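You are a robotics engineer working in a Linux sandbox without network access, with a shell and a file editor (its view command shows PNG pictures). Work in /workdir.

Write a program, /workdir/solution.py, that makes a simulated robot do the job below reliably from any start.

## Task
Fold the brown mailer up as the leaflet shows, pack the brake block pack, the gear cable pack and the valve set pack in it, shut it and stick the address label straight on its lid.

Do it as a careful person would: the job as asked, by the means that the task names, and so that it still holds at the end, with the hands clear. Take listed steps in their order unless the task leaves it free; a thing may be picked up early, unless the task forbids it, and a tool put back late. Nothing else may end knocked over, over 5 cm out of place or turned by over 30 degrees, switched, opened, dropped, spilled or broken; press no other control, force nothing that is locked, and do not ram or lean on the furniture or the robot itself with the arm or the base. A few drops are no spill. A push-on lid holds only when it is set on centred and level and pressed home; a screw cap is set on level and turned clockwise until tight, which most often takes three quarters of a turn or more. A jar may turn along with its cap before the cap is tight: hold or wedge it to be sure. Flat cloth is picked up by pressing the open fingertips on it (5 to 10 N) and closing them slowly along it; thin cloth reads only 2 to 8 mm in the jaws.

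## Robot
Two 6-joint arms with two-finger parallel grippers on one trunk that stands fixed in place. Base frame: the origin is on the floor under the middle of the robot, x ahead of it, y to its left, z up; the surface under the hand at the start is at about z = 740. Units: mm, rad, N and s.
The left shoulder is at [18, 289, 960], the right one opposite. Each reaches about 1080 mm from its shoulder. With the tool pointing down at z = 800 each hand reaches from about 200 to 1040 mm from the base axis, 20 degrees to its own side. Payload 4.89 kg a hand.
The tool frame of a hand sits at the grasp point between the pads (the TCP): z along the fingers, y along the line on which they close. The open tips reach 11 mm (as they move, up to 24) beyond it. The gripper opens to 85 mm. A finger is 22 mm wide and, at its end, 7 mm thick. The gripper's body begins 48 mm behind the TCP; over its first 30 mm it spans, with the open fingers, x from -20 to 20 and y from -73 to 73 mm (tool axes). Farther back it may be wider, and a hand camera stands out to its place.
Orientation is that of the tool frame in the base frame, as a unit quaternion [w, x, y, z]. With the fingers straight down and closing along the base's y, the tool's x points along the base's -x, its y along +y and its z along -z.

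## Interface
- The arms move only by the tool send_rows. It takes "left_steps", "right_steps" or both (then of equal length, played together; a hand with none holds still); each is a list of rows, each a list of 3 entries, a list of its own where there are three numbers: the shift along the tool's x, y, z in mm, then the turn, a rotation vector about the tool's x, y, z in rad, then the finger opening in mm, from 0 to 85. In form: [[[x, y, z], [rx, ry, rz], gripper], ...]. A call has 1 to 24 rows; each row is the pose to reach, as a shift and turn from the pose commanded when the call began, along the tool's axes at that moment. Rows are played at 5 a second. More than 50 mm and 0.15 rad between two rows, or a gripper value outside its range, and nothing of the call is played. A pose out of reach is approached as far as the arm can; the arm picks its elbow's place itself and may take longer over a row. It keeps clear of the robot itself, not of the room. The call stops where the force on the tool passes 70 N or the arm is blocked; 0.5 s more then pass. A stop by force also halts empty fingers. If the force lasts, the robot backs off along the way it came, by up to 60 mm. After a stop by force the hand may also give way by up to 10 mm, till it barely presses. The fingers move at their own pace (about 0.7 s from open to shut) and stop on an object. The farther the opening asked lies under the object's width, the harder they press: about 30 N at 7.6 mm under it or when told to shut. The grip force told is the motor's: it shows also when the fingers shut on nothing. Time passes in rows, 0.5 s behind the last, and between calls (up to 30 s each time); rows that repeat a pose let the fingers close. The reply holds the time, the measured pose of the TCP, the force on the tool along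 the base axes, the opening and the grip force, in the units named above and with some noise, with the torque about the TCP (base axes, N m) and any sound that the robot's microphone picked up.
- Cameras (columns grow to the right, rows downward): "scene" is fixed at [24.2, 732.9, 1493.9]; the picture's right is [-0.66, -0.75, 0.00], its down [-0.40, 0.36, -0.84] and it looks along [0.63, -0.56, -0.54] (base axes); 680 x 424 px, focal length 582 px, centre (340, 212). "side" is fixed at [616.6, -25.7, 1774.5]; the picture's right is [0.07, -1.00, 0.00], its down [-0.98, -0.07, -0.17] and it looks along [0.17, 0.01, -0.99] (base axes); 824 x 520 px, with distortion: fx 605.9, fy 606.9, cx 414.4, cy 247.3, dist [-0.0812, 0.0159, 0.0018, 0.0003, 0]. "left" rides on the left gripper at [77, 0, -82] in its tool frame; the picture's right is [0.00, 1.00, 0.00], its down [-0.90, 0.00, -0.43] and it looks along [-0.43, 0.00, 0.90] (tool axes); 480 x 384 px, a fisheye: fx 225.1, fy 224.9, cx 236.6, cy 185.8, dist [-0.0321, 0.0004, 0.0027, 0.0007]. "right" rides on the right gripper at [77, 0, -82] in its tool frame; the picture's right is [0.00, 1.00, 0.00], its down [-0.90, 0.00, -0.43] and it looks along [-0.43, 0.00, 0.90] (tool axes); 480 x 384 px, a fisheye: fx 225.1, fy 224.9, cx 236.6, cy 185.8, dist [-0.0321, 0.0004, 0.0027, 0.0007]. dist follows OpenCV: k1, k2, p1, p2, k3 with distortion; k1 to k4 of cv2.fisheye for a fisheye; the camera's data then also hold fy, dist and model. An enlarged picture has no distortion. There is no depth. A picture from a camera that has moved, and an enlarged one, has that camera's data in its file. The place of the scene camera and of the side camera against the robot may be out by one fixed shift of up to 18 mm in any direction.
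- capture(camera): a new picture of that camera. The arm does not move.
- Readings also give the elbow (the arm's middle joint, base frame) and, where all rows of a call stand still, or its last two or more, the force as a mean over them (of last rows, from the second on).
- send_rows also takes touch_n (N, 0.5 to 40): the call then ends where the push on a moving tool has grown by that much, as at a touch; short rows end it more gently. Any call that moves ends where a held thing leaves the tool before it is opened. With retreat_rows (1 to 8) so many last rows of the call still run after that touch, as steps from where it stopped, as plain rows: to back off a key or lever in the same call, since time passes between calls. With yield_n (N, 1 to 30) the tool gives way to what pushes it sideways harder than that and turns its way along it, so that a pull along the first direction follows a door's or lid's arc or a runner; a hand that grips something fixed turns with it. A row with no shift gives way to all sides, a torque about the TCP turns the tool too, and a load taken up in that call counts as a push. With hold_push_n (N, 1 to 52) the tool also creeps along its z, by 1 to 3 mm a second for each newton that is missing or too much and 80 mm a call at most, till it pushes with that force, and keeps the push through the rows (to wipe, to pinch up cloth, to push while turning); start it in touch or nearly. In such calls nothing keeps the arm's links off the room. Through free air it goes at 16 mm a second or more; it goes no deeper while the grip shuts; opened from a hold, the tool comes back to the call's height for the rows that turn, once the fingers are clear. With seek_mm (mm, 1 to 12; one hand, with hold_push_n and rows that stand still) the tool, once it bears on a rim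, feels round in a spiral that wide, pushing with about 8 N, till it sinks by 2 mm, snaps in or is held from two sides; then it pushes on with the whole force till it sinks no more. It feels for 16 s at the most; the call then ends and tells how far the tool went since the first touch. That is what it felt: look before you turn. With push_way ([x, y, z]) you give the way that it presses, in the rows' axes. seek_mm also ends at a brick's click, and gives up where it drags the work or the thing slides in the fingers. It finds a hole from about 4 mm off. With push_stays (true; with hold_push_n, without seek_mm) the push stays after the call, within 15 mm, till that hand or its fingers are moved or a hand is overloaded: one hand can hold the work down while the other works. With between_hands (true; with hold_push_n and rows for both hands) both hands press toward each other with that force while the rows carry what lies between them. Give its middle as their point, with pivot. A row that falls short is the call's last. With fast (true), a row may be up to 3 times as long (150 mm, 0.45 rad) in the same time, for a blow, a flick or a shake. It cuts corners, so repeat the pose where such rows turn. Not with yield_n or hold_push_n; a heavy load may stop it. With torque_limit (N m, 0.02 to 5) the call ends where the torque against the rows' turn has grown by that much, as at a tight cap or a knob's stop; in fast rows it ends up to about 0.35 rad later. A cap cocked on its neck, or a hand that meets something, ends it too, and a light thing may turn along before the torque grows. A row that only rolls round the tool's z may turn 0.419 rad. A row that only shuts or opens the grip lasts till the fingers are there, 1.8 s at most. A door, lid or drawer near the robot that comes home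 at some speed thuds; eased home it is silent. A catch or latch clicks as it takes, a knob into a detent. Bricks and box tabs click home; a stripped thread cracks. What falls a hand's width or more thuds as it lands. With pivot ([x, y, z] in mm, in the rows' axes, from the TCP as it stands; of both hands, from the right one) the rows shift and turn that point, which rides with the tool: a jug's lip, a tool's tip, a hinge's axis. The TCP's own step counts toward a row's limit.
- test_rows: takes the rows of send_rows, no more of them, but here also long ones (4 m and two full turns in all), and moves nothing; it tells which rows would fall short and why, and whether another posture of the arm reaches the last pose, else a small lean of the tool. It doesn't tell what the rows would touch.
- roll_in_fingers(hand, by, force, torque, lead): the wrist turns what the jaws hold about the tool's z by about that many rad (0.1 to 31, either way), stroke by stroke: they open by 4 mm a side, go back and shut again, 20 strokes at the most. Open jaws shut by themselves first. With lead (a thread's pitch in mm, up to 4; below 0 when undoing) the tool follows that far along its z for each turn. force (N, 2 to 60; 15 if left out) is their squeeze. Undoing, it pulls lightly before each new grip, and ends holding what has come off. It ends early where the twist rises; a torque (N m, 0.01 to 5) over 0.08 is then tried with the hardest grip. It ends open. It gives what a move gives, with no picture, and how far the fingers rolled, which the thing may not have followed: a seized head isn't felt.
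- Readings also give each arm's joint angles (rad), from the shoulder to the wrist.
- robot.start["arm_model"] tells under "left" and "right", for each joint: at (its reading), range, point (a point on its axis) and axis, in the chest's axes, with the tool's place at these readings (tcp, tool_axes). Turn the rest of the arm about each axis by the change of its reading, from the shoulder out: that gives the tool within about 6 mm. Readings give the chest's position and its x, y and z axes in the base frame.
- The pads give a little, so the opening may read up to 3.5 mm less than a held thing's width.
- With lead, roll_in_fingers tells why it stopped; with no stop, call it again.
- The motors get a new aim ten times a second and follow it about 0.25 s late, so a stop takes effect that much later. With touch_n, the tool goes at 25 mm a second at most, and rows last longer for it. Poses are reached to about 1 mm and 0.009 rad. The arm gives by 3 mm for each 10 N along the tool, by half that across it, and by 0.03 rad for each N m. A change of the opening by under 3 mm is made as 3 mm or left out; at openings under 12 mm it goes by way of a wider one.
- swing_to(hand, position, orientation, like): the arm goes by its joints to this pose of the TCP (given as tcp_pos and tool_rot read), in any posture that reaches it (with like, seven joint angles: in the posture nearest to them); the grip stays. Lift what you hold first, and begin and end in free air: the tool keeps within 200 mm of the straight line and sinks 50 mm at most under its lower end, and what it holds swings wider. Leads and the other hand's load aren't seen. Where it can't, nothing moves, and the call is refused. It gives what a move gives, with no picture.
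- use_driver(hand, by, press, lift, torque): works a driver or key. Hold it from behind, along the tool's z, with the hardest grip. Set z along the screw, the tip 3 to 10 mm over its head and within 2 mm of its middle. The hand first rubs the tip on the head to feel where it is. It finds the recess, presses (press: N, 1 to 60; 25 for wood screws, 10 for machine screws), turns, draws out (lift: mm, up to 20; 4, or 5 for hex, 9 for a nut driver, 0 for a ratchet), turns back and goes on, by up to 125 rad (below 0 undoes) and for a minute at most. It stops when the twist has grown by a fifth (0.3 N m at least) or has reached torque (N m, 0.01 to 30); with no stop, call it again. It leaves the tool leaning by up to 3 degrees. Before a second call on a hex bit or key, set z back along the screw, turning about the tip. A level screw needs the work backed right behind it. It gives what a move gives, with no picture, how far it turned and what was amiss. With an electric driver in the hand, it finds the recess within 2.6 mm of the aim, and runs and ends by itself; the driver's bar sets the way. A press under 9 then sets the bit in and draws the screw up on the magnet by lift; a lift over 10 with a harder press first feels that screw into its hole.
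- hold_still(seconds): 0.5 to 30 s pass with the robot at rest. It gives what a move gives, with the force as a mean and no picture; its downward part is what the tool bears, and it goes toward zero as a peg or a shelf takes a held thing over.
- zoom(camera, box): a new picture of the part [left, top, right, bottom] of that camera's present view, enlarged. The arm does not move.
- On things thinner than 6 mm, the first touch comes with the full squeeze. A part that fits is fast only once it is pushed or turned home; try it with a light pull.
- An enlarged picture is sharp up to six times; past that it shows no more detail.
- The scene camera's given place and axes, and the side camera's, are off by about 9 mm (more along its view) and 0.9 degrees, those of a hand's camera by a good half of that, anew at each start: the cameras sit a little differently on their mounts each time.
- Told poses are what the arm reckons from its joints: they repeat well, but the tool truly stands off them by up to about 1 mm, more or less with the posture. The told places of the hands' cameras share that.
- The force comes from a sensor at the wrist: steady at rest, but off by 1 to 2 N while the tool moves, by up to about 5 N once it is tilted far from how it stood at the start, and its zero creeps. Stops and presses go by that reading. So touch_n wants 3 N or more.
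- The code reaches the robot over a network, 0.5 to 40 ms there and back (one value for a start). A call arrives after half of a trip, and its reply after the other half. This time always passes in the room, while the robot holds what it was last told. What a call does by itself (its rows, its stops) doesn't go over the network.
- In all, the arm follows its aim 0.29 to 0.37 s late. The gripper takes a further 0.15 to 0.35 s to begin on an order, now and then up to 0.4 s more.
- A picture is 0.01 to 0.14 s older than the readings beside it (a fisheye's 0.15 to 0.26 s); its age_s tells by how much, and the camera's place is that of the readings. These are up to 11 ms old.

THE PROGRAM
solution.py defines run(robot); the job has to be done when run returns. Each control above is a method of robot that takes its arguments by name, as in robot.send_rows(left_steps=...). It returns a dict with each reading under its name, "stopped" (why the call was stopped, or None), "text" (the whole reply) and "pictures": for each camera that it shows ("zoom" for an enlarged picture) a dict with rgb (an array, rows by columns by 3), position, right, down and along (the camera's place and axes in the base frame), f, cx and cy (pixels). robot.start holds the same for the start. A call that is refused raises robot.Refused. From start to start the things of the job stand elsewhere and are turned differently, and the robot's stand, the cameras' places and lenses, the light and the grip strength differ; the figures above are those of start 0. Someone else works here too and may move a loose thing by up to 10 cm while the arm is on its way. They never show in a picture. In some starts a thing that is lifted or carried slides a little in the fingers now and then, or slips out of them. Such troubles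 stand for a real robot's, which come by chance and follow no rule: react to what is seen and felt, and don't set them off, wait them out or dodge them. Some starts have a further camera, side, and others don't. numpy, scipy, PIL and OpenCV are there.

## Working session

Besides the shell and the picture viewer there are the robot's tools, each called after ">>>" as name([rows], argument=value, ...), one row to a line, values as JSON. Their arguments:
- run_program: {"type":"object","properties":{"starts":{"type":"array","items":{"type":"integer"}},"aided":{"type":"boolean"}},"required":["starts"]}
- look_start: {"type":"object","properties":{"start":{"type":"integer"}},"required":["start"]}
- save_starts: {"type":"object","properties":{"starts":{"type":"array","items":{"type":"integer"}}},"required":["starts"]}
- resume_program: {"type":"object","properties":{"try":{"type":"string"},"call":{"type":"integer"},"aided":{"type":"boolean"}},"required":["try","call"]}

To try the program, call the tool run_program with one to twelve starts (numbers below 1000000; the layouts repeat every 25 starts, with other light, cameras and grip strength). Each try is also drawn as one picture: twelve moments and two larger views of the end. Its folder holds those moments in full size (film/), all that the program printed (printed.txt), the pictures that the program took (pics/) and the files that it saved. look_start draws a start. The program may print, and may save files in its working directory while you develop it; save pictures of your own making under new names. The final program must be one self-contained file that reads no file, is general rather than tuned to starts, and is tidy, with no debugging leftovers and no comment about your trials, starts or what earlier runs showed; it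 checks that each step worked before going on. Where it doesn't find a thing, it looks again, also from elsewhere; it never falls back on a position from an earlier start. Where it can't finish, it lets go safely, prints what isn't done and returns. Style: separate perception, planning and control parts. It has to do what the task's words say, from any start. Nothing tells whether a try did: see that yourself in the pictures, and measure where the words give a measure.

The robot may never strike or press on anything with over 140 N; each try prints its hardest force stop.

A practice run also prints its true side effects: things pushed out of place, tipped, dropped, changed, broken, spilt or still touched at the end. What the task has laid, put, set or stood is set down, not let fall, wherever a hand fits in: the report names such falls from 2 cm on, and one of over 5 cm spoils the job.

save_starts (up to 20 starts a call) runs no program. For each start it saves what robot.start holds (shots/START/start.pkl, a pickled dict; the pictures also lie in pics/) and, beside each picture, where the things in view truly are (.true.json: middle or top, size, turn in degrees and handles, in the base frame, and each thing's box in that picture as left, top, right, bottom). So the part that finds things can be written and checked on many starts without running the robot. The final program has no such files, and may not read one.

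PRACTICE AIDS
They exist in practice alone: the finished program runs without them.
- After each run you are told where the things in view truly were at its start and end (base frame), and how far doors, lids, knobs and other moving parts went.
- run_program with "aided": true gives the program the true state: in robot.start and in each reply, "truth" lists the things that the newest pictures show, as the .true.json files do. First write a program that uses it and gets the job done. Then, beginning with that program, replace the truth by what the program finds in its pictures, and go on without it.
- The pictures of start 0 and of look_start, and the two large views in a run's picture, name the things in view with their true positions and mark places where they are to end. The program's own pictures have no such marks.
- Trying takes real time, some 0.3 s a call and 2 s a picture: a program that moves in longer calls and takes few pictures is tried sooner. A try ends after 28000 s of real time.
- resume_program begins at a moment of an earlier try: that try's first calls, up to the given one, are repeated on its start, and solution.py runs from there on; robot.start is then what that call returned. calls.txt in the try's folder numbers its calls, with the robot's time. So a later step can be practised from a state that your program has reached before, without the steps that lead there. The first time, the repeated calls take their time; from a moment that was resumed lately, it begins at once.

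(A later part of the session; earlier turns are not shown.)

```bash
cd /workdir; cat src/5_job.py
```

```text
# ======================================================================================
# The job: its steps, each checked and tried again if need be
# ======================================================================================

TRIES = 4
CRUISE_HEIGHT = 260


def both(name, angle):
    return {f'{side} {name}': angle for side in HANDS}


def uprighting(side):
    """The right side is closed first, and from then on it holds the long walls."""
    return plan_uprighting() if side == 'right' else []


class Job:
    """Keeps what is known of the things, and does the steps of the job."""

    def __init__(self, robot):
        self.rig = Rig(robot)
        self.eyes = Eyes()
        self.room = None
        self.mailer, self.folds = None, {}
        self.station = None
        self.packs = {}
        self.label = None
        self.carried = None

    def steps(self):
        return [('find the things', self.survey),
                ('bring the mailer to the edge of the table', self.bring_to_edge),
                ('fold the front wall', self.fold_front_wall),
                ('fold the back wall', self.fold_back_wall),
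                ('fold the ears', self.fold_ears),
                ('fold the side walls', self.fold_side_walls),
                ('put the packs in', self.pack_all),
                ('fold the wings and the tuck', self.fold_lid),
                ('shut the lid', self.shut_lid),
                ('stick the label on', self.stick_label)]

    # ---- Looking

    def shots(self, cameras=HANDS):
        pictures = {camera: self.rig.picture(camera) for camera in cameras}
        return [self.eyes.shot(camera, picture, self.rig.balls()) for camera, picture in pictures.items()]

    def stance(self):
        """A frame near the mailer, square to the robot, in which the places to look from are given."""
        x, y = (720, 0) if self.mailer is None else self.mailer[:2, 3]
        return planar(np.clip(x, 620, 760), np.clip(y, -120, 120), -90, TABLE)

    def home(self, hand):
        return path([self.stance() @ for_hand(hand, HOME)], opening=0)

    def rise(self, hand, height):
        """The hand's way up to a height: back along its own axis until it is over the walls, then straight up."""
        back = drawn_back(self.rig.aim[hand], 100)
        back = back if self.rig.reaches(hand, back) else self.rig.aim[hand]
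        return path([back, raised(back, max(0, TABLE + height - back[2, 3]))])

    def go_home(self, hands=HANDS):
        """The hands rise, then go to the sides of the mailer. Neither may be under or round anything."""
        self.rig.move({hand: self.rise(hand, 170) + self.home(hand) for hand in hands})

    def views(self, hands=HANDS):
        """Shots from one lookout after the other, for as long as they are asked for."""
        for lookout, hand in product(LOOKOUTS, hands):
            self.rig.move({hand: path([self.stance() @ for_hand(hand, lookout)])})
            shots = self.shots([hand])
            self.rig.move({hand: self.home(hand)})
            yield shots

    def find(self, what, detect, shots, hands=HANDS):
        """What detect finds in the shots, or else in further ones from elsewhere."""
        found = detect(shots)
        if found is None:
            self.go_home(hands)
            for more in self.views(hands):
                found = detect(more)
                if found is not None:
                    break
            else:
                raise Trouble(f'the {what} is not to be seen')
        return found

    def look(self, guesses=(), hands=HANDS):
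        """Measure the mailer's pose and folds. guesses are changes that its folds may have undergone."""
        loose = dict.fromkeys(springy(self.folds), 4)
        loose.update({name: 15 for guess in guesses for name in guess})
        guesses = [{**self.folds, **guess, 'base': 0} for guess in (*guesses, {})]
        # While the back wall is bent only a little, the lid may lie flat and hold the base up.
        guesses += [{**folds, 'base': folds['back wall']} for folds in guesses if 10 < folds.get('back wall', 0) < 60]
        self.mailer, self.folds = self.find(
            'mailer', lambda shots: self.eyes.mailer(shots, self.mailer, guesses, loose), self.shots(hands), hands)

    def survey(self):
        """Find all the things, calibrate the hands' cameras on the flat mailer and feel for the table's edge."""
        start = [self.eyes.shot(camera, self.rig.robot.start['pictures'][camera], self.rig.balls())
                 for camera in (*HANDS, 'scene')]
        for _ in range(TRIES):
            self.mailer = self.find('mailer', self.eyes.flat_mailer, start)
            self.go_home()
            start = self.shots()
            shots = start + [shot for more in self.views() for shot in more]
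            mailer = self.eyes.calibrate(shots, self.find('mailer', self.eyes.flat_mailer, start))
            if mailer is not None:
                break
        else:
            raise Trouble('the views of the mailer do not agree')
        self.mailer = mailer
        self.label = self.find('label', self.eyes.label_on_stand, shots)
        for pack in PACKS:
            self.packs[pack] = self.find(pack.name, lambda some: self.eyes.pack(some, pack), shots)
        left, right = (self.feel_edge(hand) for hand in HANDS)
        yaw = np.degrees(np.arctan2(*(right - left)[1::-1]))
        self.room = Room(planar(np.interp(0, [right[1], left[1]], [right[0], left[0]]), 0, yaw, TABLE))
        self.rig.table_front = min(left[0], right[0])
        self.eyes.wood = table_face(self.room.edge)

    def feel_edge(self, hand):
        """A point on the table's front edge, beside the mailer."""
        points = solid_points(mailer_solids(self.mailer, {}))
        front = points[points[:, 0] < points[:, 0].min() + 110, 1]
        y = max(front.max() + 45, 150) if hand == 'left' else min(front.min() - 45, -150)

        def probe(x, z):
            return tool((x, y, TABLE + z), attitude(0, 0, 180))

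        for x in points[:, 0].min() - np.array([60, 130, 200]):
            x = min(x, 620)
            self.rig.move({hand: path([probe(x, 130), probe(x, 30)])})
            if not self.rig.feel(hand, probe(x, -12)) and self.rig.feel(hand, probe(x + 260, -12)):
                edge = self.rig.measured(hand)[0, 3] + 11
                self.rig.move({hand: path([probe(edge - 40, -12), probe(edge - 40, 130)]) + self.home(hand)})
                return np.array([edge, y])
            self.rig.move({hand: path([raised(self.rig.aim[hand], 130)])})
        raise Trouble('the edge of the table is not to be felt')

    # ---- Moving the mailer and shoving packs

    def handy(self, stations, erected):
        """Those stations at which the arms have reach to spare, or else all of them."""
        far = [(hand, shift(y=14) @ frame) for hand, frames in farthest_poses(erected).items() for frame in frames]
        return [station for station in stations
                if all(self.rig.reaches(hand, station @ frame) for hand, frame in far)] or stations

    def bring_to_edge(self):
        stations = self.handy(self.room.folding_stations(), erected=False)
        route, blocking = self.room.plan(self.mailer, self.packs, self.label, stations)
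        self.station = route[-1]
        for _ in range(TRIES):
            if not blocking:
                break
            sweep = self.room.sweep(route)
            for pack in sorted(blocking, key=lambda pack: -self.room.along(self.packs[pack])):
                self.shove(pack, lambda spot: not self.room.in_the_way(
                    route, sweep, solid_points([(spot, pack.slab)]), 28))
            self.go_home()
            self.look()
            route, blocking = self.room.plan(self.mailer, self.packs, self.label, [self.station])
        for goal in route[1:-1]:
            self.drag(goal, lambda: self.room.length(self.mailer, goal) < 25)
        self.seat(exactly=True)

    def seated(self, exactly):
        """Whether the mailer is at its station: exactly so where its sides are to overhang as planned."""
        sides = np.array([(-142, -55, 0), (142, -55, 0)])
        along, depth, _ = np.abs(apply(inverse(self.station) @ self.mailer, sides) - sides).max(axis=0)
        return along < 20 and depth < (6 if exactly else 16)

    def seat(self, exactly=False):
        """Bring the mailer to its station, if it is not there."""
        if self.folds.get('front wall', 0) < 60:
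            self.drag(self.station, lambda: self.seated(exactly))
            return
        for _ in range(TRIES):
            if self.seated(exactly):
                return
            self.slide()
        raise Trouble('the mailer does not stay where it is put')

    def drag(self, goal, arrived):
        """Drag the flat mailer with two fingertips."""
        for _ in range(4 * TRIES):
            if arrived():
                return
            tracks = self.room.stroke(self.mailer, goal, self.folds)
            poses = {hand: [fingertip(point, DOWN, attitude(10, 180, 180)) for point in track]
                     for hand, track in tracks.items()}
            self.rig.move({hand: path([raised(poses[hand][0], z) for z in (110, 30)]) for hand in HANDS})
            self.rig.move({hand: path([raised(poses[hand][0], 2)], 10) for hand in HANDS})
            self.rig.move({hand: path([raised(poses[hand][0], -4)], 3, wait=0.4)
                           + path([raised(frame, -4) for frame in poses[hand]], wait=0.4)
                           + path([raised(poses[hand][-1], 15)], 10) for hand in HANDS})
            self.mailer = self.room.leg(self.mailer, goal, [min(1, 110 / self.room.length(self.mailer, goal))])[0]
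            self.go_home()
            self.look()
        raise Trouble('the mailer does not follow the fingers')

    def slide(self):
        """Slide the mailer to its station by its front wall."""
        here = self.mailer @ panel_frames(self.folds)['base'] @ FRONT_PINCH
        there = self.station @ FRONT_PINCH
        self.rig.move({'right': path([drawn_back(here, 190), here @ shift(z=-35)], opening=44)})
        if not self.rig.feel('right', here):
            self.rig.grip('right', 0)
            if self.rig.width('right') > 1:
                self.rig.move({'right': path([there], 15, wait=0.4)})
                self.mailer = self.station
            self.rig.grip('right', 44)
        self.go_home()
        self.look()

    def cruise(self, hand, target, opening):
        """Go to a pose from above, passing over the open lid."""
        here = self.rig.aim[hand]
        if np.linalg.norm((target - here)[:2, 3]) > 30:
            height = CRUISE_HEIGHT if self.folds.get('back wall', 0) > 10 > self.folds.get('lid', 0) else 130
            self.rig.move({hand: self.rise(hand, height) + path([drawn_back(target, height), target], opening=opening)})
        else:
            self.rig.move({hand: path([target], opening=opening)})

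    def free_for_hand(self, frame, opening):
        """Whether the right hand reaches the pose, and can come down to it clear of the mailer."""
        points = solid_points(mailer_solids(self.mailer, self.folds))[::3]
        points = points[points[:, 2] > TABLE + 12]
        way = [frame, *(drawn_back(raised(frame, 70), height) for height in span(100, CRUISE_HEIGHT, 40))]
        return (all(hand_gap(place, opening, points) > 8 for place in way)
                and all(self.rig.reaches('right', place) for place in (way[0], way[1], way[-1])))

    def sight(self, pack):
        """Look for a pack from where the right hand is. Tells whether it lies where it was thought to."""
        before, shots = self.packs[pack], self.shots(['right'])
        found = self.eyes.pack(shots, pack, around(before))
        self.packs[pack] = found if found is not None else self.find(
            pack.name, lambda some: self.eyes.pack(some, pack), shots)
        return found is not None and min(self.room.length(before, end) for end in grips(pack, found)) < 25

    def shove(self, pack, suits):
        """Drag a pack with the fingertips until it lies at a place that suits."""
        for _ in range(2 * TRIES):
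            start = self.packs[pack]
            if suits(start):
                return
            press = next((frame for frame in shoving_poses(pack, start) if self.free_for_hand(frame, 0)), None)
            if press is None:
                raise Trouble(f'the {pack.name} is out of reach')
            self.cruise('right', raised(press, 70), 0)
            if not self.sight(pack):
                continue
            flat = [solid for solid in mailer_solids(self.mailer, self.folds) if solid[0][2, 2] > 0.99]
            start, press = self.packs[pack], shift(*(self.packs[pack] - start)[:3, 3]) @ press
            spot = self.room.parking(pack, self.packs, flat, suits)
            way = (spot - start)[:3, 3]
            way *= min(1 + 12 / np.linalg.norm(way), 70 / np.linalg.norm(way))
            self.rig.move({'right': path([raised(press, 20)])})
            idle = self.rig.lift_force('right')
            if self.rig.feel('right', raised(press, -5)):
                self.rig.bear_down('right', 9, idle)
                end = shift(*way * OVERDRAG) @ self.rig.aim['right']
                self.rig.move({'right': path([end], 10, wait=0.4)})
                self.packs[pack] = shift(*way) @ start
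            self.rig.move({'right': path([raised(self.rig.aim['right'], 75)], 20)})
            self.sight(pack)
        raise Trouble(f'the {pack.name} does not follow the fingers')

    # ---- Folding

    def play(self, hand, waypoints, side='right'):
        """Run a path that is given in the mailer's frame, mirrored if it is for the left side."""
        waypoints = [point._replace(pose=for_hand(side, point.pose)) for point in waypoints]
        self.rig.move({hand: placed(self.mailer, waypoints)})

    def confirm(self, hand):
        """Look once more, with this hand's camera, just before the mailer is worked on."""
        before = self.mailer
        self.look(hands=[hand])
        distance, angle = apart(before, self.mailer)
        if distance > 10 or angle > 4:
            raise Trouble('the mailer has moved')

    def hold(self, hold, side='right'):
        """Press the mailer on the table with the hand from the other side."""
        hand, spot = OTHER[side], self.mailer @ for_hand(side, hold.pose)
        self.rig.move({hand: path([raised(spot, 130), raised(spot, 70)], opening=hold.opening)})
        idle = self.rig.lift_force(hand)
        if not self.rig.feel(hand, raised(spot, -6)) or self.rig.measured(hand)[2, 3] > spot[2, 3] + 8:
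            raise Trouble('the mailer is not under the fingers')
        self.rig.bear_down(hand, hold.force, idle)

    def back_off(self):
        """Take both hands off whatever they are at, and out of the way."""
        pinching = [hand for hand in HANDS if self.rig.opening[hand] == 0 and self.rig.width(hand) > 1]
        for hand in pinching:
            self.rig.grip(hand, self.rig.width(hand) + 25)
        self.rig.move({hand: path([self.rig.aim[hand] @ shift(z=-70)], 15) for hand in HANDS
                       if self.rig.aim[hand][2, 3] < TABLE + 200 or hand in pinching} or {'left': self.home('left')})
        self.go_home()

    def work(self, action, outcomes, wanted, exactly=False):
        """Do an action on the mailer until the wanted folds are seen to lie in their ranges.

        outcomes are the changes of its folds that the action may bring, the intended one first.
        """
        def amiss():
            return [name for name, (low, high) in wanted.items() if not low <= self.folds.get(name, 0) <= high]

        for attempt in range(TRIES):
            if not amiss():
                return
            self.seat(exactly or attempt > 0)
            try:
                action()
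                self.go_home()
            except Trouble as trouble:
                print(f'Starting a step over: {trouble}')
                self.back_off()
            self.look(outcomes)
        for name in amiss():
            raise Trouble(f'the {name} stands at {self.folds.get(name, 0):.0f} degrees')

    def held(self, hold, plan, side='right'):
        """An action: one hand holds the mailer down while the other runs the path that plan gives."""
        def action():
            self.hold(hold, side)
            self.confirm(side)
            self.play(side, plan(), side)
        return action

    def fold_front_wall(self):
        self.work(self.held(BACK_WALL_HOLD, plan_back_crease),
                  [{'back wall': 27}], {'back wall': (18, 50)}, exactly=True)
        self.work(self.held(FLAT_HOLD, plan_front_wall),
                  [{'front wall': 94, **both('front ear', -42)}, {'front wall': 45}],
                  {'front wall': (80, 110)}, exactly=True)

    def fold_back_wall(self):
        def from_rest(hold, plan):
            return self.held(hold, lambda: plan(self.folds['back wall']))

        self.work(from_rest(BASE_HOLD, plan_back_lift), [{'back wall': 41}], {'back wall': (34, 170)})
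        self.work(from_rest(SIDE_HOLD, plan_back_wall),
                  [{'back wall': 90, 'lid': 0, **both('back ear', -30)}, {'back wall': 142}, {'back wall': 65}],
                  {'back wall': (82, 170)})
        self.work(from_rest(SIDE_HOLD, plan_back_freeing), [{'back wall': 90, 'lid': 0}], {'back wall': (76, 108)})

    def fold_ears(self):
        for side in ('right', 'left'):
            self.fold_ear_pair(side)

    def fold_ear_pair(self, side):
        ears = {end: f'{side} {end} ear' for end in ('back', 'front')}

        def plan():
            return [point for end, ear in ears.items() if self.folds[ear] < 60
                    for point in plan_ear(end, self.folds[f'{end} wall'], self.folds[ear])]

        self.work(self.held(INSIDE_HOLD, plan, side),
                  [dict.fromkeys(ears.values(), 82), *({ear: 82} for ear in ears.values())],
                  dict.fromkeys(ears.values(), (60, 110)))

    def fold_side_walls(self):
        for side in ('right', 'left'):
            self.crease_side(side)
            self.close_side(side)

    def crease_side(self, side):
        outer = f'{side} outer wall'
        waypoints = uprighting(side) + plan_side_crease()
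        self.work(self.held(FIRM_INSIDE_HOLD, lambda: waypoints, side),
                  [{outer: 30, 'front wall': 90, 'back wall': 90}], {outer: (22, 60)}, exactly=True)

    def close_side(self, side):
        outer, top, inner = (f'{side} {name}' for name in ('outer wall', 'wall top', 'inner wall'))

        def plan():
            if self.folds.get(top, 0) + self.folds.get(inner, 0) < 35:
                return plan_side_wall(self.folds[outer])
            return uprighting(side) + plan_side_retake(self.folds[outer])

        def close():
            self.rig.heard = ''
            self.held(FIRM_INSIDE_HOLD, plan, side)()
            for depth in (7, 11):
                self.play(side, plan_side_press(depth), side)
                if 'click' in self.rig.heard:
                    break

        closed = {outer: 90, top: 87, inner: 93, f'{side} front ear': 90, f'{side} back ear': 90}
        self.work(close, [closed, {outer: 50, top: 37, inner: 65}, {outer: 41, top: 48, inner: 22}, {outer: 46}],
                  {outer: (82, 98)})
        self.folds.update({**closed, 'front wall': 89, 'back wall': 89})

    # ---- Packing

    def grip_for(self, pack, frame):
        """The pack's pose as seen from an end from which the hand can take it, or None."""
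        return next((end for end in grips(pack, frame)
                     if self.free_for_hand(end @ pack_grip(pack), pack.width + 18)), None)

    def pick(self, pack):
        """Take a pack from the table. Gives the pose at which it lay."""
        for _ in range(2 * TRIES):
            self.shove(pack, lambda spot: self.grip_for(pack, spot) is not None)
            self.cruise('right', raised(self.grip_for(pack, self.packs[pack]) @ pack_grip(pack), 60), pack.width + 18)
            end = self.grip_for(pack, self.packs[pack]) if self.sight(pack) else None
            if end is None:
                continue
            grip = end @ pack_grip(pack)
            self.rig.move({'right': path([raised(grip, 25)], 20)})
            if not self.rig.feel('right', grip):
                self.rig.grip('right', pack.width - 8)
                if self.holds(pack):
                    self.carried = pack
                    return end
                self.rig.grip('right', pack.width + 18)
            self.rig.move({'right': path([raised(grip, 60)], 20)})
        raise Trouble(f'the {pack.name} is not to be gripped')

    def holds(self, pack):
        return self.rig.squeeze('right') > 5 and abs(self.rig.width('right') - pack.width) < 5

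    def put_in(self, pack):
        start = inverse(self.mailer) @ self.pick(pack)
        self.play('right', path([frame @ pack_grip(pack) for frame in plan_carry(pack, start)], 30))
        if self.holds(pack):
            self.confirm('left')
            above, inside = (frame @ pack_grip(pack) for frame in (above_slot(pack), pack_in_box(pack)))
            self.play('right', path([above, blend(above, inside, 0.7)], 12))
            self.rig.feel('right', self.mailer @ inside)
            self.rig.grip('right', pack.width + 5)
            self.carried = None
            self.play('right', path([above], 15) + path([tool((0, -10, 130), side_attitude(0))]))
        self.carried = None

    def is_in(self, pack):
        frame = self.eyes.pack(self.shots(['right']), pack, around(self.mailer, 90), CARD)
        if frame is None:
            return False
        x, y, _ = np.abs(solid_points([(inverse(self.mailer) @ frame, pack.slab)])).max(axis=0)
        return x < 88 and y < 58

    def pack_all(self):
        self.station = self.handy(self.room.packing_stations(self.packs, self.label), erected=True)[0]
        for pack in PACKS:
            for _ in range(TRIES):
                self.seat()
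                self.put_in(pack)
                done = self.is_in(pack)
                self.go_home()
                if done:
                    del self.packs[pack]
                    break
                self.look()
                self.packs[pack] = self.find(pack.name, lambda some: self.eyes.pack(some, pack), self.shots())
            else:
                raise Trouble(f'the {pack.name} is not in the box')
        self.look()

    # ---- Shutting

    def fold_lid(self):
        def upright():
            self.play('right', path([raised(WALL_PINCH, 90), raised(WALL_PINCH, 30)], opening=40))
            self.confirm('left')
            self.play('right', path([WALL_PINCH], 10) + path([WALL_PINCH], opening=0, wait=FINGER_TIME))
            self.play('left', plan_lid_uprighting(self.folds['lid']) + plan_lid_release())
            self.play('right', path([WALL_PINCH], opening=40, wait=FINGER_TIME) + path([raised(WALL_PINCH, 70)]))

        def wing(side):
            def action():
                self.play(OTHER[side], plan_lid_pinch(self.folds['lid']), side)
                self.confirm(side)
                self.play(side, plan_wing(), side)
                self.play(OTHER[side], plan_lid_release(), side)
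            return action

        self.work(upright, [{'lid': 0}], {'lid': (-10, 12)})
        for side in ('right', 'left'):
            name = f'{side} wing'
            self.work(wing(side), [{name: 91}, {name: 50}], {name: (80, 110)})
        self.work(self.held(RIM_HOLD, lambda: plan_tuck(self.folds['lid'])),
                  [{'lid': 20, 'tuck': 46}, {'tuck': 46}], {'lid': (8, 45), 'tuck': (32, 90)})

    def shut_lid(self):
        self.work(self.held(RIM_HOLD, lambda: plan_shutting(self.folds['lid'], self.folds['tuck'])),
                  [{'lid': 91, 'tuck': 90}, {'lid': 70, 'tuck': 90}, {'lid': 48, 'tuck': 70}], {'lid': (86, 96)})

    # ---- Labelling

    def take_label(self):
        for _ in range(2 * TRIES):
            before = self.label
            self.cruise('left', before @ LABEL_VIEW, 0)
            shots = self.shots(['left'])
            found = self.eyes.label_on_stand(shots, before)
            self.label = found if found is not None else self.find('label', self.eyes.label_on_stand, shots, ['left'])
            if apart(before, self.label)[0] > 25:
                continue
            self.rig.move({'left': placed(self.label, plan_label_nip())})
            self.rig.move({'left': placed(self.label, plan_label_peel())})
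            return
        raise Trouble('the label is not to be gripped')

    def stick_label(self):
        self.take_label()
        spot = self.mailer @ LABEL_SPOT
        self.rig.move({'left': path([raised(spot @ laying(LABEL_DROOP), 50)], 30)})
        self.confirm('right')
        spot = self.mailer @ LABEL_SPOT
        self.rig.move({'left': placed(spot, path([raised(laying(LABEL_DROOP), 10)], 15)
                                      + path(map(laying, span(LABEL_DROOP, 8, 3)), 4))})
        self.rig.move({'right': placed(spot, path([shift(x=40) @ thumb(25, 60), thumb(25, 8)])
                                       + path([thumb(25, -2)], 4, wait=0.6))})
        self.rig.move({'left': placed(spot, path([raised(laying(8), 3)], opening=20, wait=FINGER_TIME)
                                      + path([shift(y=-40, z=3) @ laying(8)], 6)
                                      + path([shift(-150, -60, 80) @ laying(8)]))})
        self.rig.move({'right': placed(spot, plan_dabs())})
        self.go_home()
        self.look([{'lid': 91}])
        label = self.eyes.label_near(self.shots(), self.mailer @ LABEL_SPOT, ON_TABLE)
        if label is None or abs(yaw_of(inverse(self.mailer) @ label)) > 8:
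            raise Trouble('the label is not seen to lie straight on the lid')

    def let_go(self):
        """End safely: set down what is carried, and take the hands clear."""
        if self.carried is not None and self.holds(self.carried):
            here = self.rig.aim['right']
            self.rig.feel('right', raised(here, TABLE + 24 - here[2, 3]))
            self.rig.grip('right', self.carried.width + 8)
        self.back_off()


def run(robot):
    job = Job(robot)
    steps = job.steps()
    for index, (_, step) in enumerate(steps):
        try:
            step()
        except (Trouble, robot.Refused) as trouble:
            print(f'Stopped: {trouble}. Not done: {", ".join(name for name, _ in steps[index:])}.')
            try:
                job.let_go()
            except (Trouble, robot.Refused) as more:
                print(f'The hands could not be taken clear: {more}.')
            return
    print('The mailer is folded, packed, shut and labelled.')
```

```bash
cd /workdir; cat src/3_planning.py
```

```text
# ======================================================================================
# Planning: hand paths in the frames of the things, and room on the table
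# ======================================================================================
# Paths at the mailer are written for the right hand at the right side; mirrored() gives
# the left hand's. Card springs back, so each crease is bent past its mark and held there.

Waypoint = namedtuple('Waypoint', 'pose opening step wait')
Hold = namedtuple('Hold', 'pose opening force', defaults=(0, 20))

SETTING_TIME = 3.0
FINGER_TIME = 0.8


def path(poses, step=40, opening=None, wait=0.0):
    """Waypoints through the poses at step mm a row, resting at the last one for wait seconds."""
    poses = list(poses)
    openings = [opening] * len(poses) if np.ndim(opening) == 0 else opening
    waits = [0.0] * (len(poses) - 1) + [wait]
    return [Waypoint(frame, width, step, rest) for frame, width, rest in zip(poses, openings, waits)]


def placed(frame, waypoints):
    return [point._replace(pose=frame @ point.pose) for point in waypoints]


def mirrored(frame):
    return np.diag([-1.0, 1, 1, 1]) @ frame @ np.diag([1.0, -1, 1, 1])


def for_hand(hand, frame):
    return frame if hand == 'right' else mirrored(frame)


def attitude(lean, towards, camera):
    """A hand leaning from upright towards one azimuth, with its camera at another."""
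    (sin, cos), (y, x) = sin_cos(lean), sin_cos(towards)
    return axes((-sin * x, -sin * y, -cos), np.array([*sin_cos(camera)[::-1], 0]))


def tool(point, rotation, opening=0, offset=(0, 0, 0)):
    """The hand's pose with the middle of its fingertips, moved by offset, at the point."""
    return pose(point - rotation @ np.add(offset, (0, 0, tip_length(opening))), rotation)


def fingertip(point, push, rotation):
    """The shut hand just touching, in the direction push, the plane through the point."""
    tip = np.vstack([finger_points(0, finger) for finger in (1, -1)]) - (0, 0, tip_length(0))
    reach = (tip[tip[:, 2] >= -12] @ rotation.T @ push).max()
    return tool(point - reach * push, rotation)


def against(folds, name, spot, rotation, opening=0, finger=0, offset=(0, 0, 0)):
    """The hand with a fingertip (0 for both) against a panel's outer face, at a spot of the flat mailer."""
    panel = panel_frames(folds)[name]
    hand = tool(apply(panel, (*spot, 0)), rotation, opening, np.add(offset, (0, finger * (opening / 2 + 3), 0)))
    points = np.vstack([finger_points(opening, side) for side in (1, -1) if side * finger >= 0])
    points = apply(inverse(panel) @ hand, points)
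    depth = points[PANELS[name].slab.distance(points) <= 0, 2].max()
    return pose(-depth * panel[:3, 2]) @ hand


def drawn_back(frame, height):
    """The hand drawn back along its own axis until it is at least this high over the table."""
    return frame @ shift(z=min(0, (TABLE + height - frame[2, 3]) / min(frame[2, 2], -0.5)))


def along_keys(keys, count):
    """Even steps from each row of numbers to the next."""
    return [row for a, b in zip(keys, keys[1:]) for row in np.linspace(a, b, count)]


# ---- Places to look from

HOME = tool((235, -35, 190), attitude(22, 0, -90))
LOOKOUTS = (tool((90, -40, 230), attitude(5, 0, -120)), tool((150, 30, 240), attitude(10, 0, -10)),
            tool((330, 40, 200), attitude(10, -90, -90)))
LABEL_VIEW = tool((0, -22, 91), attitude(20, -90, -90))


# ---- The long walls. The mailer's front overhangs the table, so a finger gets under it.

OVERFOLD = 160
BACK_WALL_HOLD = Hold(fingertip((10, 88, CARD), DOWN, attitude(20, 180, 180)))
FLAT_HOLD = Hold(fingertip((-15, 25, CARD), DOWN, attitude(40, 180, 180)))
BASE_HOLD = Hold(fingertip((10, -7, CARD), DOWN, attitude(40, 180, -90)), force=21)
SIDE_HOLD = Hold(tool((-172, 9, CARD), attitude(21, 180, 180), 56, (11, 0, 0)), opening=56)


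def ramp(angle, hinge, length, lean, depth=10, press=0.0):
    """The fingertip under a panel that points to the front from its hinge, raised by angle."""
    rotation = attitude(lean, -90, -90)
    sin, cos = sin_cos(angle)
    normal, outward = np.array([0, sin, cos]), np.array([0, -cos, sin])
    if angle < 90 - lean:
        return tool(hinge + length * outward - CARD / 2 * normal, rotation, offset=(-11, 0, -depth))
    return fingertip(hinge + (length - depth) * outward + (press - CARD / 2) * normal, normal, rotation)


def behind(angle, radius, x, rotation, bend=0.0, press=0.0):
    """The fingertip behind the back wall, or behind the lid, which leads the wall by bend."""
    wall = min(radius, 58.8)
    sin, cos = sin_cos(angle)
    point = np.array([x, 54 + wall * cos, CARD / 2 + wall * sin])
    if radius > wall:
        sin, cos = sin_cos(angle + bend)
        point += (radius - wall) * np.array([0, cos, sin])
    normal = np.array([0, -sin, cos])
    return fingertip(point + (press - CARD / 2) * normal, normal, rotation)


def plan_back_crease():
    """Rock the base up about the back crease, so that the lid later stands off the table."""
    def under(angle):
        return ramp(angle, (38, 54, CARD / 2), 167, min(45, 82 - angle), depth=14)

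    start, end = shift(y=-22) @ under(-3), shift(y=-30) @ under(14)
    return (path([raised(start, 130), raised(start, 60)], opening=0) + path([start], 15)
            + path(map(under, span(-3, 62, 4)), 15, wait=SETTING_TIME)
            + path([*map(under, span(62, 14, 6)), end], 20) + path([shift(y=-20, z=100) @ end]))


def plan_front_wall():
    """Fold the wall over. Its ears may wedge it there, so the fingertip then sweeps it up from inside."""
    def under(angle, press=0.0):
        return ramp(angle, (38, -54, CARD / 2), 58.8, np.interp(angle, [45, 120], [45, 15]), press=press)

    def inside(y, z):
        return tool((55, y, z), attitude(12, 90, -90))

    start = shift(y=-22) @ under(-8)
    return (path([raised(start, 130), raised(start, 60)], opening=0) + path([start, under(-8)], 15)
            + path([*map(under, span(-8, OVERFOLD, 5)), under(OVERFOLD, 8)], 8, wait=1.5 * SETTING_TIME)
            + path([*map(under, span(155, 75, 10)), shift(y=-15, z=50) @ under(75), inside(22, 90)])
            + path([inside(22, 12), inside(-22, 14)], 15) + path([inside(-10, 110)]))


def at_wing(angle, bend, towards=0):
    """The fingertip against the far edge of the right wing, with the back wall at angle."""
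    rotation = attitude(20, towards, 0)
    if angle + bend >= 90:
        return behind(angle, 133, 97, rotation, bend)
    (wall_sin, wall_cos), (sin, cos) = sin_cos(angle), sin_cos(angle + bend)
    point = (97, 54 + 58.8 * wall_cos + 92 * cos + CARD / 2 * sin, CARD / 2 + 58.8 * wall_sin + 92 * sin - 18)
    return fingertip(point, np.array([0, -1.0, 0]), rotation)


def reach_wing(angle):
    """The hand comes down behind the wing, leaning towards the robot for the sake of its reach."""
    start = shift(y=15) @ at_wing(angle, 0, towards=-25)
    return path([shift(110, -30, 100) @ start, raised(start, 60), start], opening=0)


def plan_back_lift(rest):
    """Pull the lid up from its rest angle, so that the back wall stays half raised."""
    low = rest - 7
    return (reach_wing(low)
            + path([at_wing(a, min(10, a - low)) for a in span(low, 82, 4)[1:]], 14, wait=SETTING_TIME)
            + path([at_wing(a, 0) for a in span(85, 33, 6)], 20) + reach_wing(33)[::-1])


def on_back_wall(angle, radius, press=0.0):
    return behind(angle, radius, 37, attitude(35, 55, 0), press=press)


def plan_back_wall(rest):
    """Pull the lid over to the front, slide down to the back wall and press that over."""
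    def slide(part):
        rotation = attitude(20 + 15 * part, 55 * part, 0)
        return behind(124 + 16 * part, 133 - 85 * part, 97 - 60 * min(1, 1.5 * part), rotation, 10 * (1 - part))

    low = rest - 8
    press = along_keys(((140, 48, 0), (157, 47, 7)), 10)
    return (reach_wing(low) + path([at_wing(a, min(10, a - low)) for a in span(low, 124, 4)[1:]], 14)
            + path(map(slide, np.linspace(0, 1, 14)), 10)
            + path([on_back_wall(*key) for key in press], wait=1.5 * SETTING_TIME) + plan_back_release())


def plan_back_release():
    """Let the wall rise, and leave sideways behind the ear."""
    def aside(x, y, towards):
        return tool((x, y, 30), attitude(35, towards, 0))

    ease = [on_back_wall(155 - 65 * part, 42 - 14 * part) for part in np.linspace(0, 1, 8)]
    return (path([*ease, aside(82, 89, 48), aside(117, 94, 42), aside(147, 94, 35)], 12)
            + path([raised(aside(207, 73, 30), 45), HOME], 25))


def plan_back_freeing(wall):
    """Push the lid up by its end, should the ears have wedged the back wall folded over at this angle."""
    def under(slope):
        sin, cos = sin_cos(wall)
        return ramp(slope, (25, 54 + 58.8 * cos, CARD / 2 + 58.8 * sin), 157.5, min(45, 85 - slope), depth=14)

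    low = max(180 - wall, 35) - 12
    start = shift(y=-30) @ under(low)
    return (path([shift(x=200, z=60) @ start, shift(x=120) @ start, start], opening=0)
            + path(map(under, span(low, 75, 4)), 15, wait=SETTING_TIME) + path([shift(200, -50) @ under(75)]))


# ---- The ears and the side walls

INSIDE_HOLD = Hold(fingertip((-38, -7, CARD), DOWN, attitude(11, 205, -122)))
FIRM_INSIDE_HOLD = INSIDE_HOLD._replace(force=28)
INNER_FINGER = 1
SPREAD = 44
OFF_LID = 8
# The hand's lean, its way and the camera's place, each as a table over the ear's angle.
EAR_ATTITUDES = {
    'back': (([20, 80], [48, 44]), ([-35, 20, 80, 150], [30, 2, -18, -55]), ([0, 80], [-125, -105])),
    'front': (([60, 150], [24, 36]), ([-55, -20, 110, 160], [-35, 0, -5, 8]), ([0, 110], [-100, -95])),
}


def side_attitude(lean):
    """A hand that closes across a side wall: it leans outwards, and to the front to keep off the lid."""
    return turn((1, 0, 0), OFF_LID)[:3, :3] @ attitude(lean, 0, -90)


def plan_ear(end, wall, rest):
    """Push the front or back ear round into the box, from its rest angle on a wall that stands at this angle."""
    def push(angle):
        rotation = attitude(*(np.interp(angle, *table) for table in EAR_ATTITUDES[end]))
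        folds = {f'{end} wall': np.interp(angle, [0, 90], [wall, 90]), f'right {end} ear': angle}
        return against(folds, f'right {end} ear', (125, 76 * outward), rotation)

    outward, low = 1 if end == 'back' else -1, min(rest, -20) - 4
    start = shift(50, 18 * outward) @ push(low)
    return (path([shift(40, -20 * (outward + 1), 90) @ start, raised(start, 30)], opening=0)
            + path([start, shift(8, 16 * outward) @ push(low)], 15)
            + path(map(push, span(low, OVERFOLD, 8)), 14, wait=SETTING_TIME)
            + path([*map(push, span(OVERFOLD, 76, 12)), shift(x=60, z=70) @ push(76)], 25))


def plan_uprighting():
    """Folding the ears pulls the long walls outwards, which lifts the ears in the way of the side's top.

    They are nudged back to just short of upright, as the inner wall has to pass between them.
    """
    def back(angle):
        return against({'back wall': angle}, 'back wall', (84, 88), attitude(55, 20, -140))

    def front(angle):
        return against({'front wall': angle}, 'front wall', (70, -100), attitude(30, -50, -100))

    return (path([shift(70, 10, 70) @ back(74), shift(x=40) @ back(74), back(74)], opening=0)
            + path([back(88)], 5, wait=0.4) + path([back(78), shift(x=60) @ back(78)], 20)
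            + path([shift(x=90, z=30) @ front(72), front(72)])
            + path([front(85)], 5, wait=0.4) + path([front(70), shift(x=50, z=30) @ front(70)], 20))


def plan_side_crease():
    """Lift the side by its overhanging front edge, so that its far end stays off the table."""
    def under(angle):
        rotation = attitude(58, np.interp(angle, [15, 65], [-90, -60]), -90)
        return against({'right outer wall': angle}, 'right outer wall', (142, -55.5), rotation, offset=(-11, 0, -12))

    start, end = shift(y=-25) @ under(-8), shift(y=-35) @ under(16)
    return (path([shift(x=40, z=130) @ start, raised(start, 40)], opening=0) + path([start], 20)
            + path(map(under, span(-8, 66, 4)), 12, wait=SETTING_TIME)
            + path([*map(under, span(66, 16, 6)), end], 20) + path([shift(40, -20, 110) @ end]))


def plan_side_wall(rest):
    """Raise the side from its rest angle, press its narrow top over the ears and roll the inner wall in."""
    def heave(angle):
        opening = np.interp(angle, [55, 85], [0, SPREAD])
        spot = (np.interp(angle, [15, 50], [208, 193]), 0)
        rotation = side_attitude(np.interp(angle, [35, 90], [45, 25]))
        return against({'right outer wall': angle}, 'right inner wall', spot, rotation, opening, INNER_FINGER), opening

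    def roll(angle):
        rotation = side_attitude(np.interp(angle, [0, 60, 90], [25, 15, 11]))
        folds = {'right outer wall': 90, 'right wall top': angle}
        spot = (np.interp(angle, [5, 45], [193, 180]), 0)
        return against(folds, 'right inner wall', spot, rotation, SPREAD, INNER_FINGER)

    low = rest - 7
    poses, openings = zip(*map(heave, span(low, 90, 4)))
    start = shift(x=28) @ poses[0]
    return (path([shift(x=20, z=110) @ start, raised(start, 40)], opening=0) + path([start], 15)
            + path(poses, 12, openings) + path(map(roll, span(0, 90, 5)), 8) + plan_inner_wall())


def plan_side_retake(rest):
    """Raise a side that has sprung back curled: the open jaws reach round it, and shut on its top."""
    def outer_finger(opening, lean):
        return tool((96, 0, 48), side_attitude(lean), opening, (0, -INNER_FINGER * opening / 2, 0))

    outer = PANELS['right outer wall']
    poses = [turn(outer.axis, angle - 90, outer.hinge) @ outer_finger(66, 20) for angle in span(rest - 8, 90, 4)]
    keys = along_keys(((66, 20), (30, 20), (29, 10)), 10)
    start = poses[0] @ shift(z=-45)
    return (path([raised(start, 90), start], opening=66) + path(poses, 10)
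            + path([outer_finger(*key) for key in keys], 5, [opening for opening, _ in keys]) + plan_inner_wall())


def plan_inner_wall():
    """Set the top's crease, push the inner wall down into the box, then out until its tabs find their slots."""
    def inner_finger(*keys):
        return [tool((x, 0, z), side_attitude(lean), SPREAD, (0, INNER_FINGER * SPREAD / 2, 0)) for x, z, lean in keys]

    return (path(inner_finger((68, 50, 10), (67, 38, 8)), 2, SPREAD, wait=SETTING_TIME)
            + path(inner_finger((66, 30, 4), (66, 11, -5)), 4)
            + path(inner_finger((72, 13, -5), (92, 22, -5), (93, 23, -5), (94, 18, -5), (95, 9, -5)), 2, wait=0.4)
            + path(inner_finger((72, 12, -5), (72, 75, 0))))


def plan_side_press(depth):
    """Press on the wall's top, so that the tabs click into the base."""
    def on_top(z):
        return tool((87.5, 0, z), side_attitude(0))

    return (path([on_top(90)], opening=0, wait=FINGER_TIME) + path([on_top(68)], 10)
            + path([on_top(62 - depth)], 3, wait=0.8) + path([on_top(110)]))


# ---- The packs

GRIP_DEPTH = 8.5
< truncated lines 320-363 >
...78), raised(above_slot(pack), 15)]


def hand_gap(frame, opening, points):
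    """How near a hand at this pose comes to the points."""
    balls = hand_balls(opening)
    gaps = np.linalg.norm(apply(frame, balls[:, :3])[:, None] - points, axis=2) - balls[:, 3:]
    return gaps.min(initial=np.inf)


# ---- The lid

OPEN_BOX = {'front wall': 90, 'back wall': 90,
            **{f'{side} {name}': 90 for side in HANDS
               for name in ('front ear', 'back ear', 'outer wall', 'wall top', 'inner wall')}}
WALL_PINCH = tool((90, -13, 40), attitude(30, -90, -90))
FRONT_PINCH = tool((35, -54, 40), attitude(0, 0, 0))
RIM_HOLD = Hold(tool((-95, -5, 62), attitude(23, 180, 180), 60, (-3, 0, 0)), opening=60, force=22)


def lid_frames(lid, tuck=0.0):
    return panel_frames({**OPEN_BOX, 'lid': lid, 'tuck': tuck})


def lid_pinch(lid):
    """The left jaws across the top of the lid, reaching over the tuck."""
    return lid_frames(lid)['lid'] @ tool((10, 209, CARD / 2), attitude(90, 102, 180))


def plan_lid_pinch(lid):
    """Ends with the left jaws shut on the lid."""
    pinch = lid_pinch(lid)
    return (path([shift(x=-200, z=80) @ pinch, raised(pinch, 80)], opening=60) + path([pinch], 20)
            + path([pinch], opening=0, wait=FINGER_TIME))


def plan_lid_uprighting(lid):
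    """The left hand takes the reclining lid where it can reach it, and bends it upright."""
    top = apply(lid_frames(lid)['tuck'], (0, 270.3, 0))
    pinch = shift(y=max(0, top[1] - 54 - 29)) @ lid_pinch(0)
    return (path([shift(x=-200, z=90) @ pinch, raised(pinch, 90)], opening=85) + path([pinch], 20)
            + path([lid_pinch(0)], 5, 4) + path([lid_pinch(0)], opening=0, wait=FINGER_TIME)
            + path(map(lid_pinch, span(0, 25, 4)), wait=SETTING_TIME) + path(map(lid_pinch, span(25, 0, 4))))


def plan_lid_release():
    pinch = lid_pinch(0)
    return path([pinch], opening=50, wait=FINGER_TIME) + path([raised(pinch, 80), shift(x=-200, z=80) @ pinch])


def plan_wing():
    def push(angle):
        lean, towards = np.interp(angle, [90, 160], [40, 56]), np.interp(angle, [-5, 90, 160], [20, -30, -72])
        rotation = attitude(lean, towards, np.interp(angle, [0, 160], [-70, -10]))
        return against({**OPEN_BOX, 'right wing': angle}, 'right wing', (119, 170), rotation)

    start = shift(y=12) @ push(-10)
    return (path([shift(x=70) @ start, start], opening=0)
            + path(map(push, span(-10, 160, 8)), 12, wait=SETTING_TIME)
            + path([*map(push, span(160, 75, 12)), shift(x=70) @ push(75)], 25))


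def tuck_pinch(lid, tuck):
    return lid_frames(lid, tuck)['tuck'] @ tool((0, 242, CARD / 2), attitude(90, 90, 0))


def plan_tuck(lid):
    """Twist the tuck over, and pull the lid forward by it so that it stays leaning over the box."""
    pinch, end = tuck_pinch(lid, 0), tuck_pinch(20, 46)
    twist_over = along_keys(((lid, 0), (-6, 91)), 16)
    pull = along_keys(((-6, 91), (25, 52), (46, 39)), 7)
    ease = along_keys(((46, 39), (20, 46)), 8)
    back_off = end @ shift(z=-50)
    return (path([shift(x=200, z=42) @ pinch, raised(pinch, 42)], opening=40) + path([pinch], 15)
            + path([pinch], opening=0, wait=FINGER_TIME)
            + path([tuck_pinch(*key) for key in twist_over], wait=SETTING_TIME)
            + path([tuck_pinch(*key) for key in pull], wait=SETTING_TIME)
            + path([tuck_pinch(*key) for key in ease]) + path([end], opening=40, wait=FINGER_TIME)
            + path([back_off, shift(x=150, z=30) @ back_off]))


def astride_corner(lid, tuck, lean, slack=0.0):
    """The pose and opening with one fingertip on the tuck and the other on the lid."""
    frames, rotation = lid_frames(lid, tuck), attitude(lean, -90, 0)
    across = rotation[:, 1] * np.sign(rotation[1, 1])
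    on_tuck, crease = apply(frames['tuck'], (0, 248.5, 0)), apply(frames['lid'], (0, 217.5, 0))
    normal = frames['lid'][:3, 2]
    opening = float(np.clip((crease - on_tuck) @ normal / (across @ normal) + slack, 0, 85))
    return tool(on_tuck + across * opening / 2, rotation, opening), opening


def on_lid(lid, opening, press=0.0):
    """The pose and opening with the rear fingertip on the lid."""
    rotation = attitude(25, -90, 0)
    across = rotation[:, 1] * np.sign(rotation[1, 1])
    point = apply(lid_frames(lid)['lid'], (0, 177.5, press))
    return tool(point - across * opening / 2, rotation, opening), opening


def plan_shutting(lid, tuck):
    """Curl the tuck under between the fingers, lead it in behind the front wall and press the lid down."""
    keys = ((lid, tuck, 0, 12), (max(lid, 40), max(tuck, 55), 0, 10), (48, 80, 5, 6), (50, 121, 18, 0),
            (62, 121, 25, 0), (70, 116, 25, 0))
    poses, openings = zip(*[astride_corner(*key) for key in along_keys(keys, 7)])
    presses, press_openings = zip(on_lid(71, 56), on_lid(76, 66), on_lid(90, 66), on_lid(90, 66, 5))
    return (path([shift(x=170, z=60) @ poses[0], raised(poses[0], 50)], opening=openings[0])
            + path(poses[:1], 15) + path(poses, 8, openings) + path(presses, 3, press_openings, wait=SETTING_TIME)
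            + path([raised(presses[-1], 25)], 8) + path([raised(presses[-1], 90)]))


# ---- The label

LABEL_SPOT = shift(x=18, z=60.4) @ turn((1, 0, 0), 1.3)
LABEL_DROOP = 32


def nip(y=-26.0, z=0.0):
    """The jaws above and below the label's lower end."""
    return tool((0, y, z), attitude(62, -90, 180))


def plan_label_nip():
    start = nip(-66, 4)
    return (path([raised(start @ shift(z=-40), 70), start], opening=30) + path([nip(z=4)], 10)
            + path([nip(z=4)], opening=0, wait=FINGER_TIME))


def plan_label_peel():
    return path([nip(-24, 14), nip(-20, 29), nip(-18, 54)], 5) + path([nip(-18, 94)], 10)


def laying(angle):
    """The jaws with the label's far end on the lid and the label rising to them at angle."""
    sin, cos = sin_cos(angle)
    return nip(38 - 64.5 * cos, 64.5 * sin)


def thumb(y, z):
    return tool((0, y, z), attitude(15, 0, -90))


def plan_dabs():
    """Press the label down, spot by spot, from the end that is already stuck."""
    waypoints = []
    for y in (25, 11, -3, -17, -30):
        waypoints += path([thumb(y, 12)], 15) + path([thumb(y, -3)], 5, wait=0.6) + path([thumb(y, 12)], 8)
    return waypoints


# ---- Room on the table

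def farthest_poses(erected):
    """For each hand, the poses that take most reach, in erecting the box or in shutting it."""
    ear = plan_ear('back', 90, -45)[:4]
    plans = ({'right': plan_tuck(0)[:2], 'left': plan_lid_uprighting(-25)[:2]} if erected else
             {'right': plan_back_lift(22)[:4] + plan_back_release()[8:10] + ear,
              'left': [point._replace(pose=mirrored(point.pose)) for point in ear]})
    return {hand: [point.pose for point in plan] for hand, plan in plans.items()}


OVERHANG = 21
BALANCE = shift(y=55)
OVERDRAG = 1.25
LOW_SWEEP = Slab(rectangle(-255, 255, -120, 30), 0)
HIGH_SWEEP = Slab([(-350, -120), (350, -120), (350, 30), (270, 190), (-270, 190), (-350, 30)], 0)


class Room:
    """Plans where on the table the flat mailer is folded and by which way it is dragged there.

    edge is a frame on the table's front edge, turned like a mailer whose front is along it.
    """

    CELL, HALF = 4, 100

    def __init__(self, edge):
        self.edge = edge
        cells = np.arange(-self.HALF, self.HALF + 1) * self.CELL
        grid = np.stack(np.meshgrid(cells, cells, indexing='ij'), axis=-1)
        self.field = np.min([panel.slab.distance(grid) for panel in PANELS.values()], axis=0)
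        self.corners = np.vstack([panel.slab.rims[0] for panel in PANELS.values()])[::4]

    def station(self, along, inset=0.0):
        """The mailer's pose at a place along the edge, with its front overhanging unless it is inset."""
        return self.edge @ shift(along, 54 - OVERHANG + inset)

    def depth(self, points):
        """How far points lie behind the table's edge."""
        return apply(inverse(self.edge), points)[..., 1]

    def along(self, thing):
        return apply(inverse(self.edge), thing[:3, 3])[0]

    def gaps(self, mailers, points):
        """How near the flat mailer comes to each point, over all these poses."""
        local = np.einsum('mji,mpj->mpi', mailers[:, :3, :3], points - mailers[:, None, :3, 3])
        cells = np.clip(np.rint(local[..., :2] / self.CELL).astype(int) + self.HALF, 0, 2 * self.HALF)
        return self.field[cells[..., 0], cells[..., 1]].min(axis=0)

    @staticmethod
    def leg(start, end, parts):
        """Poses on the way from start to end, turning about the mailer's point of balance."""
        a, b = start @ BALANCE, end @ BALANCE
        yaw, by = yaw_of(a), yaw_of(inverse(a) @ b)
        return np.array([planar(*(a + part * (b - a))[:2, 3], yaw + part * by, TABLE) @ inverse(BALANCE)
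                         for part in parts])

    @staticmethod
    def length(start, end):
        distance, angle = apart(start @ BALANCE, end @ BALANCE)
        return distance + 2.6 * angle

    def routes(self, mailer, station):
        """Ways to the station, as lists of poses: straight, or by a place where the mailer turns."""
        yield [mailer, station]
        start, end = mailer @ BALANCE, station @ BALANCE
        by = yaw_of(inverse(start) @ end)
        for x, y, part in product((-40, 0, 40, 80), (-80, -40, 0, 40, 80), (0, 0.5, 1)):
            via = planar(end[0, 3] + x, (start[1, 3] + end[1, 3]) / 2 + y, yaw_of(start) + part * by, TABLE)
            yield [mailer, via @ inverse(BALANCE), station]

    def sweep(self, route):
        return np.vstack([self.leg(a, b, span(0, 1, 14 / (1 + self.length(a, b)))) for a, b in zip(route, route[1:])])

    def in_the_way(self, route, sweep, thing, margin):
        """Whether the mailer on its route, or a hand at the station, comes too near a thing's points."""
        at_start = self.gaps(sweep[:1], thing).min()
        return (self.gaps(sweep, thing).min() < min(margin, at_start - 4)
                or LOW_SWEEP.distance(apply(inverse(route[-1]), thing)).min() < margin)

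    def folding_stations(self):
        return [self.station(along) for along in range(-60, 150, 15)]

    def plan(self, mailer, packs, label, stations):
        """The best route to one of the stations, and the packs that have to make way for it."""
        stand = solid_points([(label @ STAND_FOOT[0], STAND_FOOT[1])])[::3]
        tall = solid_points([(label, LABEL)])
        things = {pack: solid_points([(frame, pack.slab)])[::4] for pack, frame in packs.items()}
        farthest = max(self.depth(apply(mailer, self.corners)).max(), 320) + 10
        best = (np.inf, None, None)
        for station in stations:
            if HIGH_SWEEP.distance(apply(inverse(station), tall)).min() < 15:
                continue
            for route in self.routes(mailer, station):
                cost = sum(self.length(a, b) + 80 for a, b in zip(route, route[1:])) + abs(self.along(station)) / 2
                if cost >= best[0]:
                    continue
                sweep = self.sweep(route)
                reach = max(self.depth(apply(frame, self.corners)).max() for frame in sweep[::2])
                if reach > farthest or self.in_the_way(route, sweep, stand, 20):
                    continue
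                blocking = [pack for pack, points in things.items() if self.in_the_way(route, sweep, points, 15)]
                best = min(best, (cost + 500 * len(blocking), route, blocking), key=lambda option: option[0])
        if best[1] is None:
            raise Trouble('there is no room to bring the mailer to the edge of the table')
        return best[1:]

    def parking(self, pack, packs, mailer, suits):
        """The nearest pose that suits, to which a pack can be shoved without meeting anything."""
        start = packs[pack]
        others = [(frame, other.slab) for other, frame in packs.items() if other is not pack]
        outermost = max(self.along(frame) for frame in packs.values()) + 50
        offsets = sorted(product(range(-200, 201, 15), repeat=2), key=lambda offset: np.hypot(*offset))
        for x, y in offsets[1:]:
            spot = shift(x, y) @ start
            if self.along(spot) > outermost or self.depth(spot[:3, 3]) < 65 or spot[0, 3] > max(start[0, 3], 880):
                continue
            way = [solid_points([(blend(start, spot, part), pack.slab)])[::4] for part in np.linspace(0, 1, 7)]
            gaps = [min(slab.distance(apply(inverse(frame), points)).min() for frame, slab in others + mailer)
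                    for points in way]
            if min(gaps) >= min(10, gaps[0] - 1) and gaps[-1] > 30 and suits(spot):
                return spot
        raise Trouble(f'there is no free place for the {pack.name}')

    def packing_stations(self, packs, label):
        """Poses for the erected box, those wholly on the table and well between packs and label first."""
        by_packs = min(self.along(frame) for frame in packs.values()) - 250
        by_label = self.along(label) + 220
        places = sorted(range(-60, 61, 10), key=lambda along: max(0, along - by_packs)
                        + 3 * max(0, by_label - along) + 0.2 * abs(along))
        return [self.station(along, OVERHANG + inset) for inset in (10, 0, -10) for along in places[:5]]

    def stroke(self, mailer, goal, folds):
        """For each hand, the fingertip's points for one drag of the mailer towards the goal.

        The fingertips slip on the card, so they go farther than the mailer is to go.
        """
        frames = panel_frames({**folds, 'base': 0})
        flat = [panel.slab for name, panel in PANELS.items() if frames[name][2, 2] > 0.99]

        def inside(points, margin):
            return np.min([slab.distance(points) for slab in flat], axis=0) < -margin

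        spots = np.array([(x, y, CARD) for x in range(-200, 201, 10) for y in range(-100, 251, 10)], float)
        tall = solid_points(mailer_solids(np.eye(4), {**folds, 'base': 0}))
        room = np.linalg.norm(spots[:, None, :2] - tall[tall[:, 2] > 25, :2], axis=2).min(axis=1, initial=np.inf)
        spots = spots[inside(spots, 20) & (room > 65)]
        for longest in (130, 70, 35):
            part = min(1.0, longest / max(self.length(mailer, goal), 1))
            poses = self.leg(mailer, goal, np.linspace(0, part * OVERDRAG, 14))
            slip = inverse(self.leg(mailer, goal, [part])[0]) @ poses[-1]
            tracks = np.stack([apply(frame, spots[inside(apply(slip, spots), 5)]) for frame in poses], axis=1)
            tracks = tracks[(self.depth(tracks).min(axis=1) > 15) & (tracks[..., 0].max(axis=1) < 900)]
            offsets = tracks[:, None] - tracks[None]
            spread = np.minimum(offsets[..., 1].min(axis=2), 260) - 0.1 * np.abs(offsets[..., 0]).max(axis=2)
            if spread.max(initial=0) > 180:
                return dict(zip(HANDS, tracks[list(np.unravel_index(spread.argmax(), spread.shape))]))
        raise Trouble('the hands find no places to drag the mailer by')
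```

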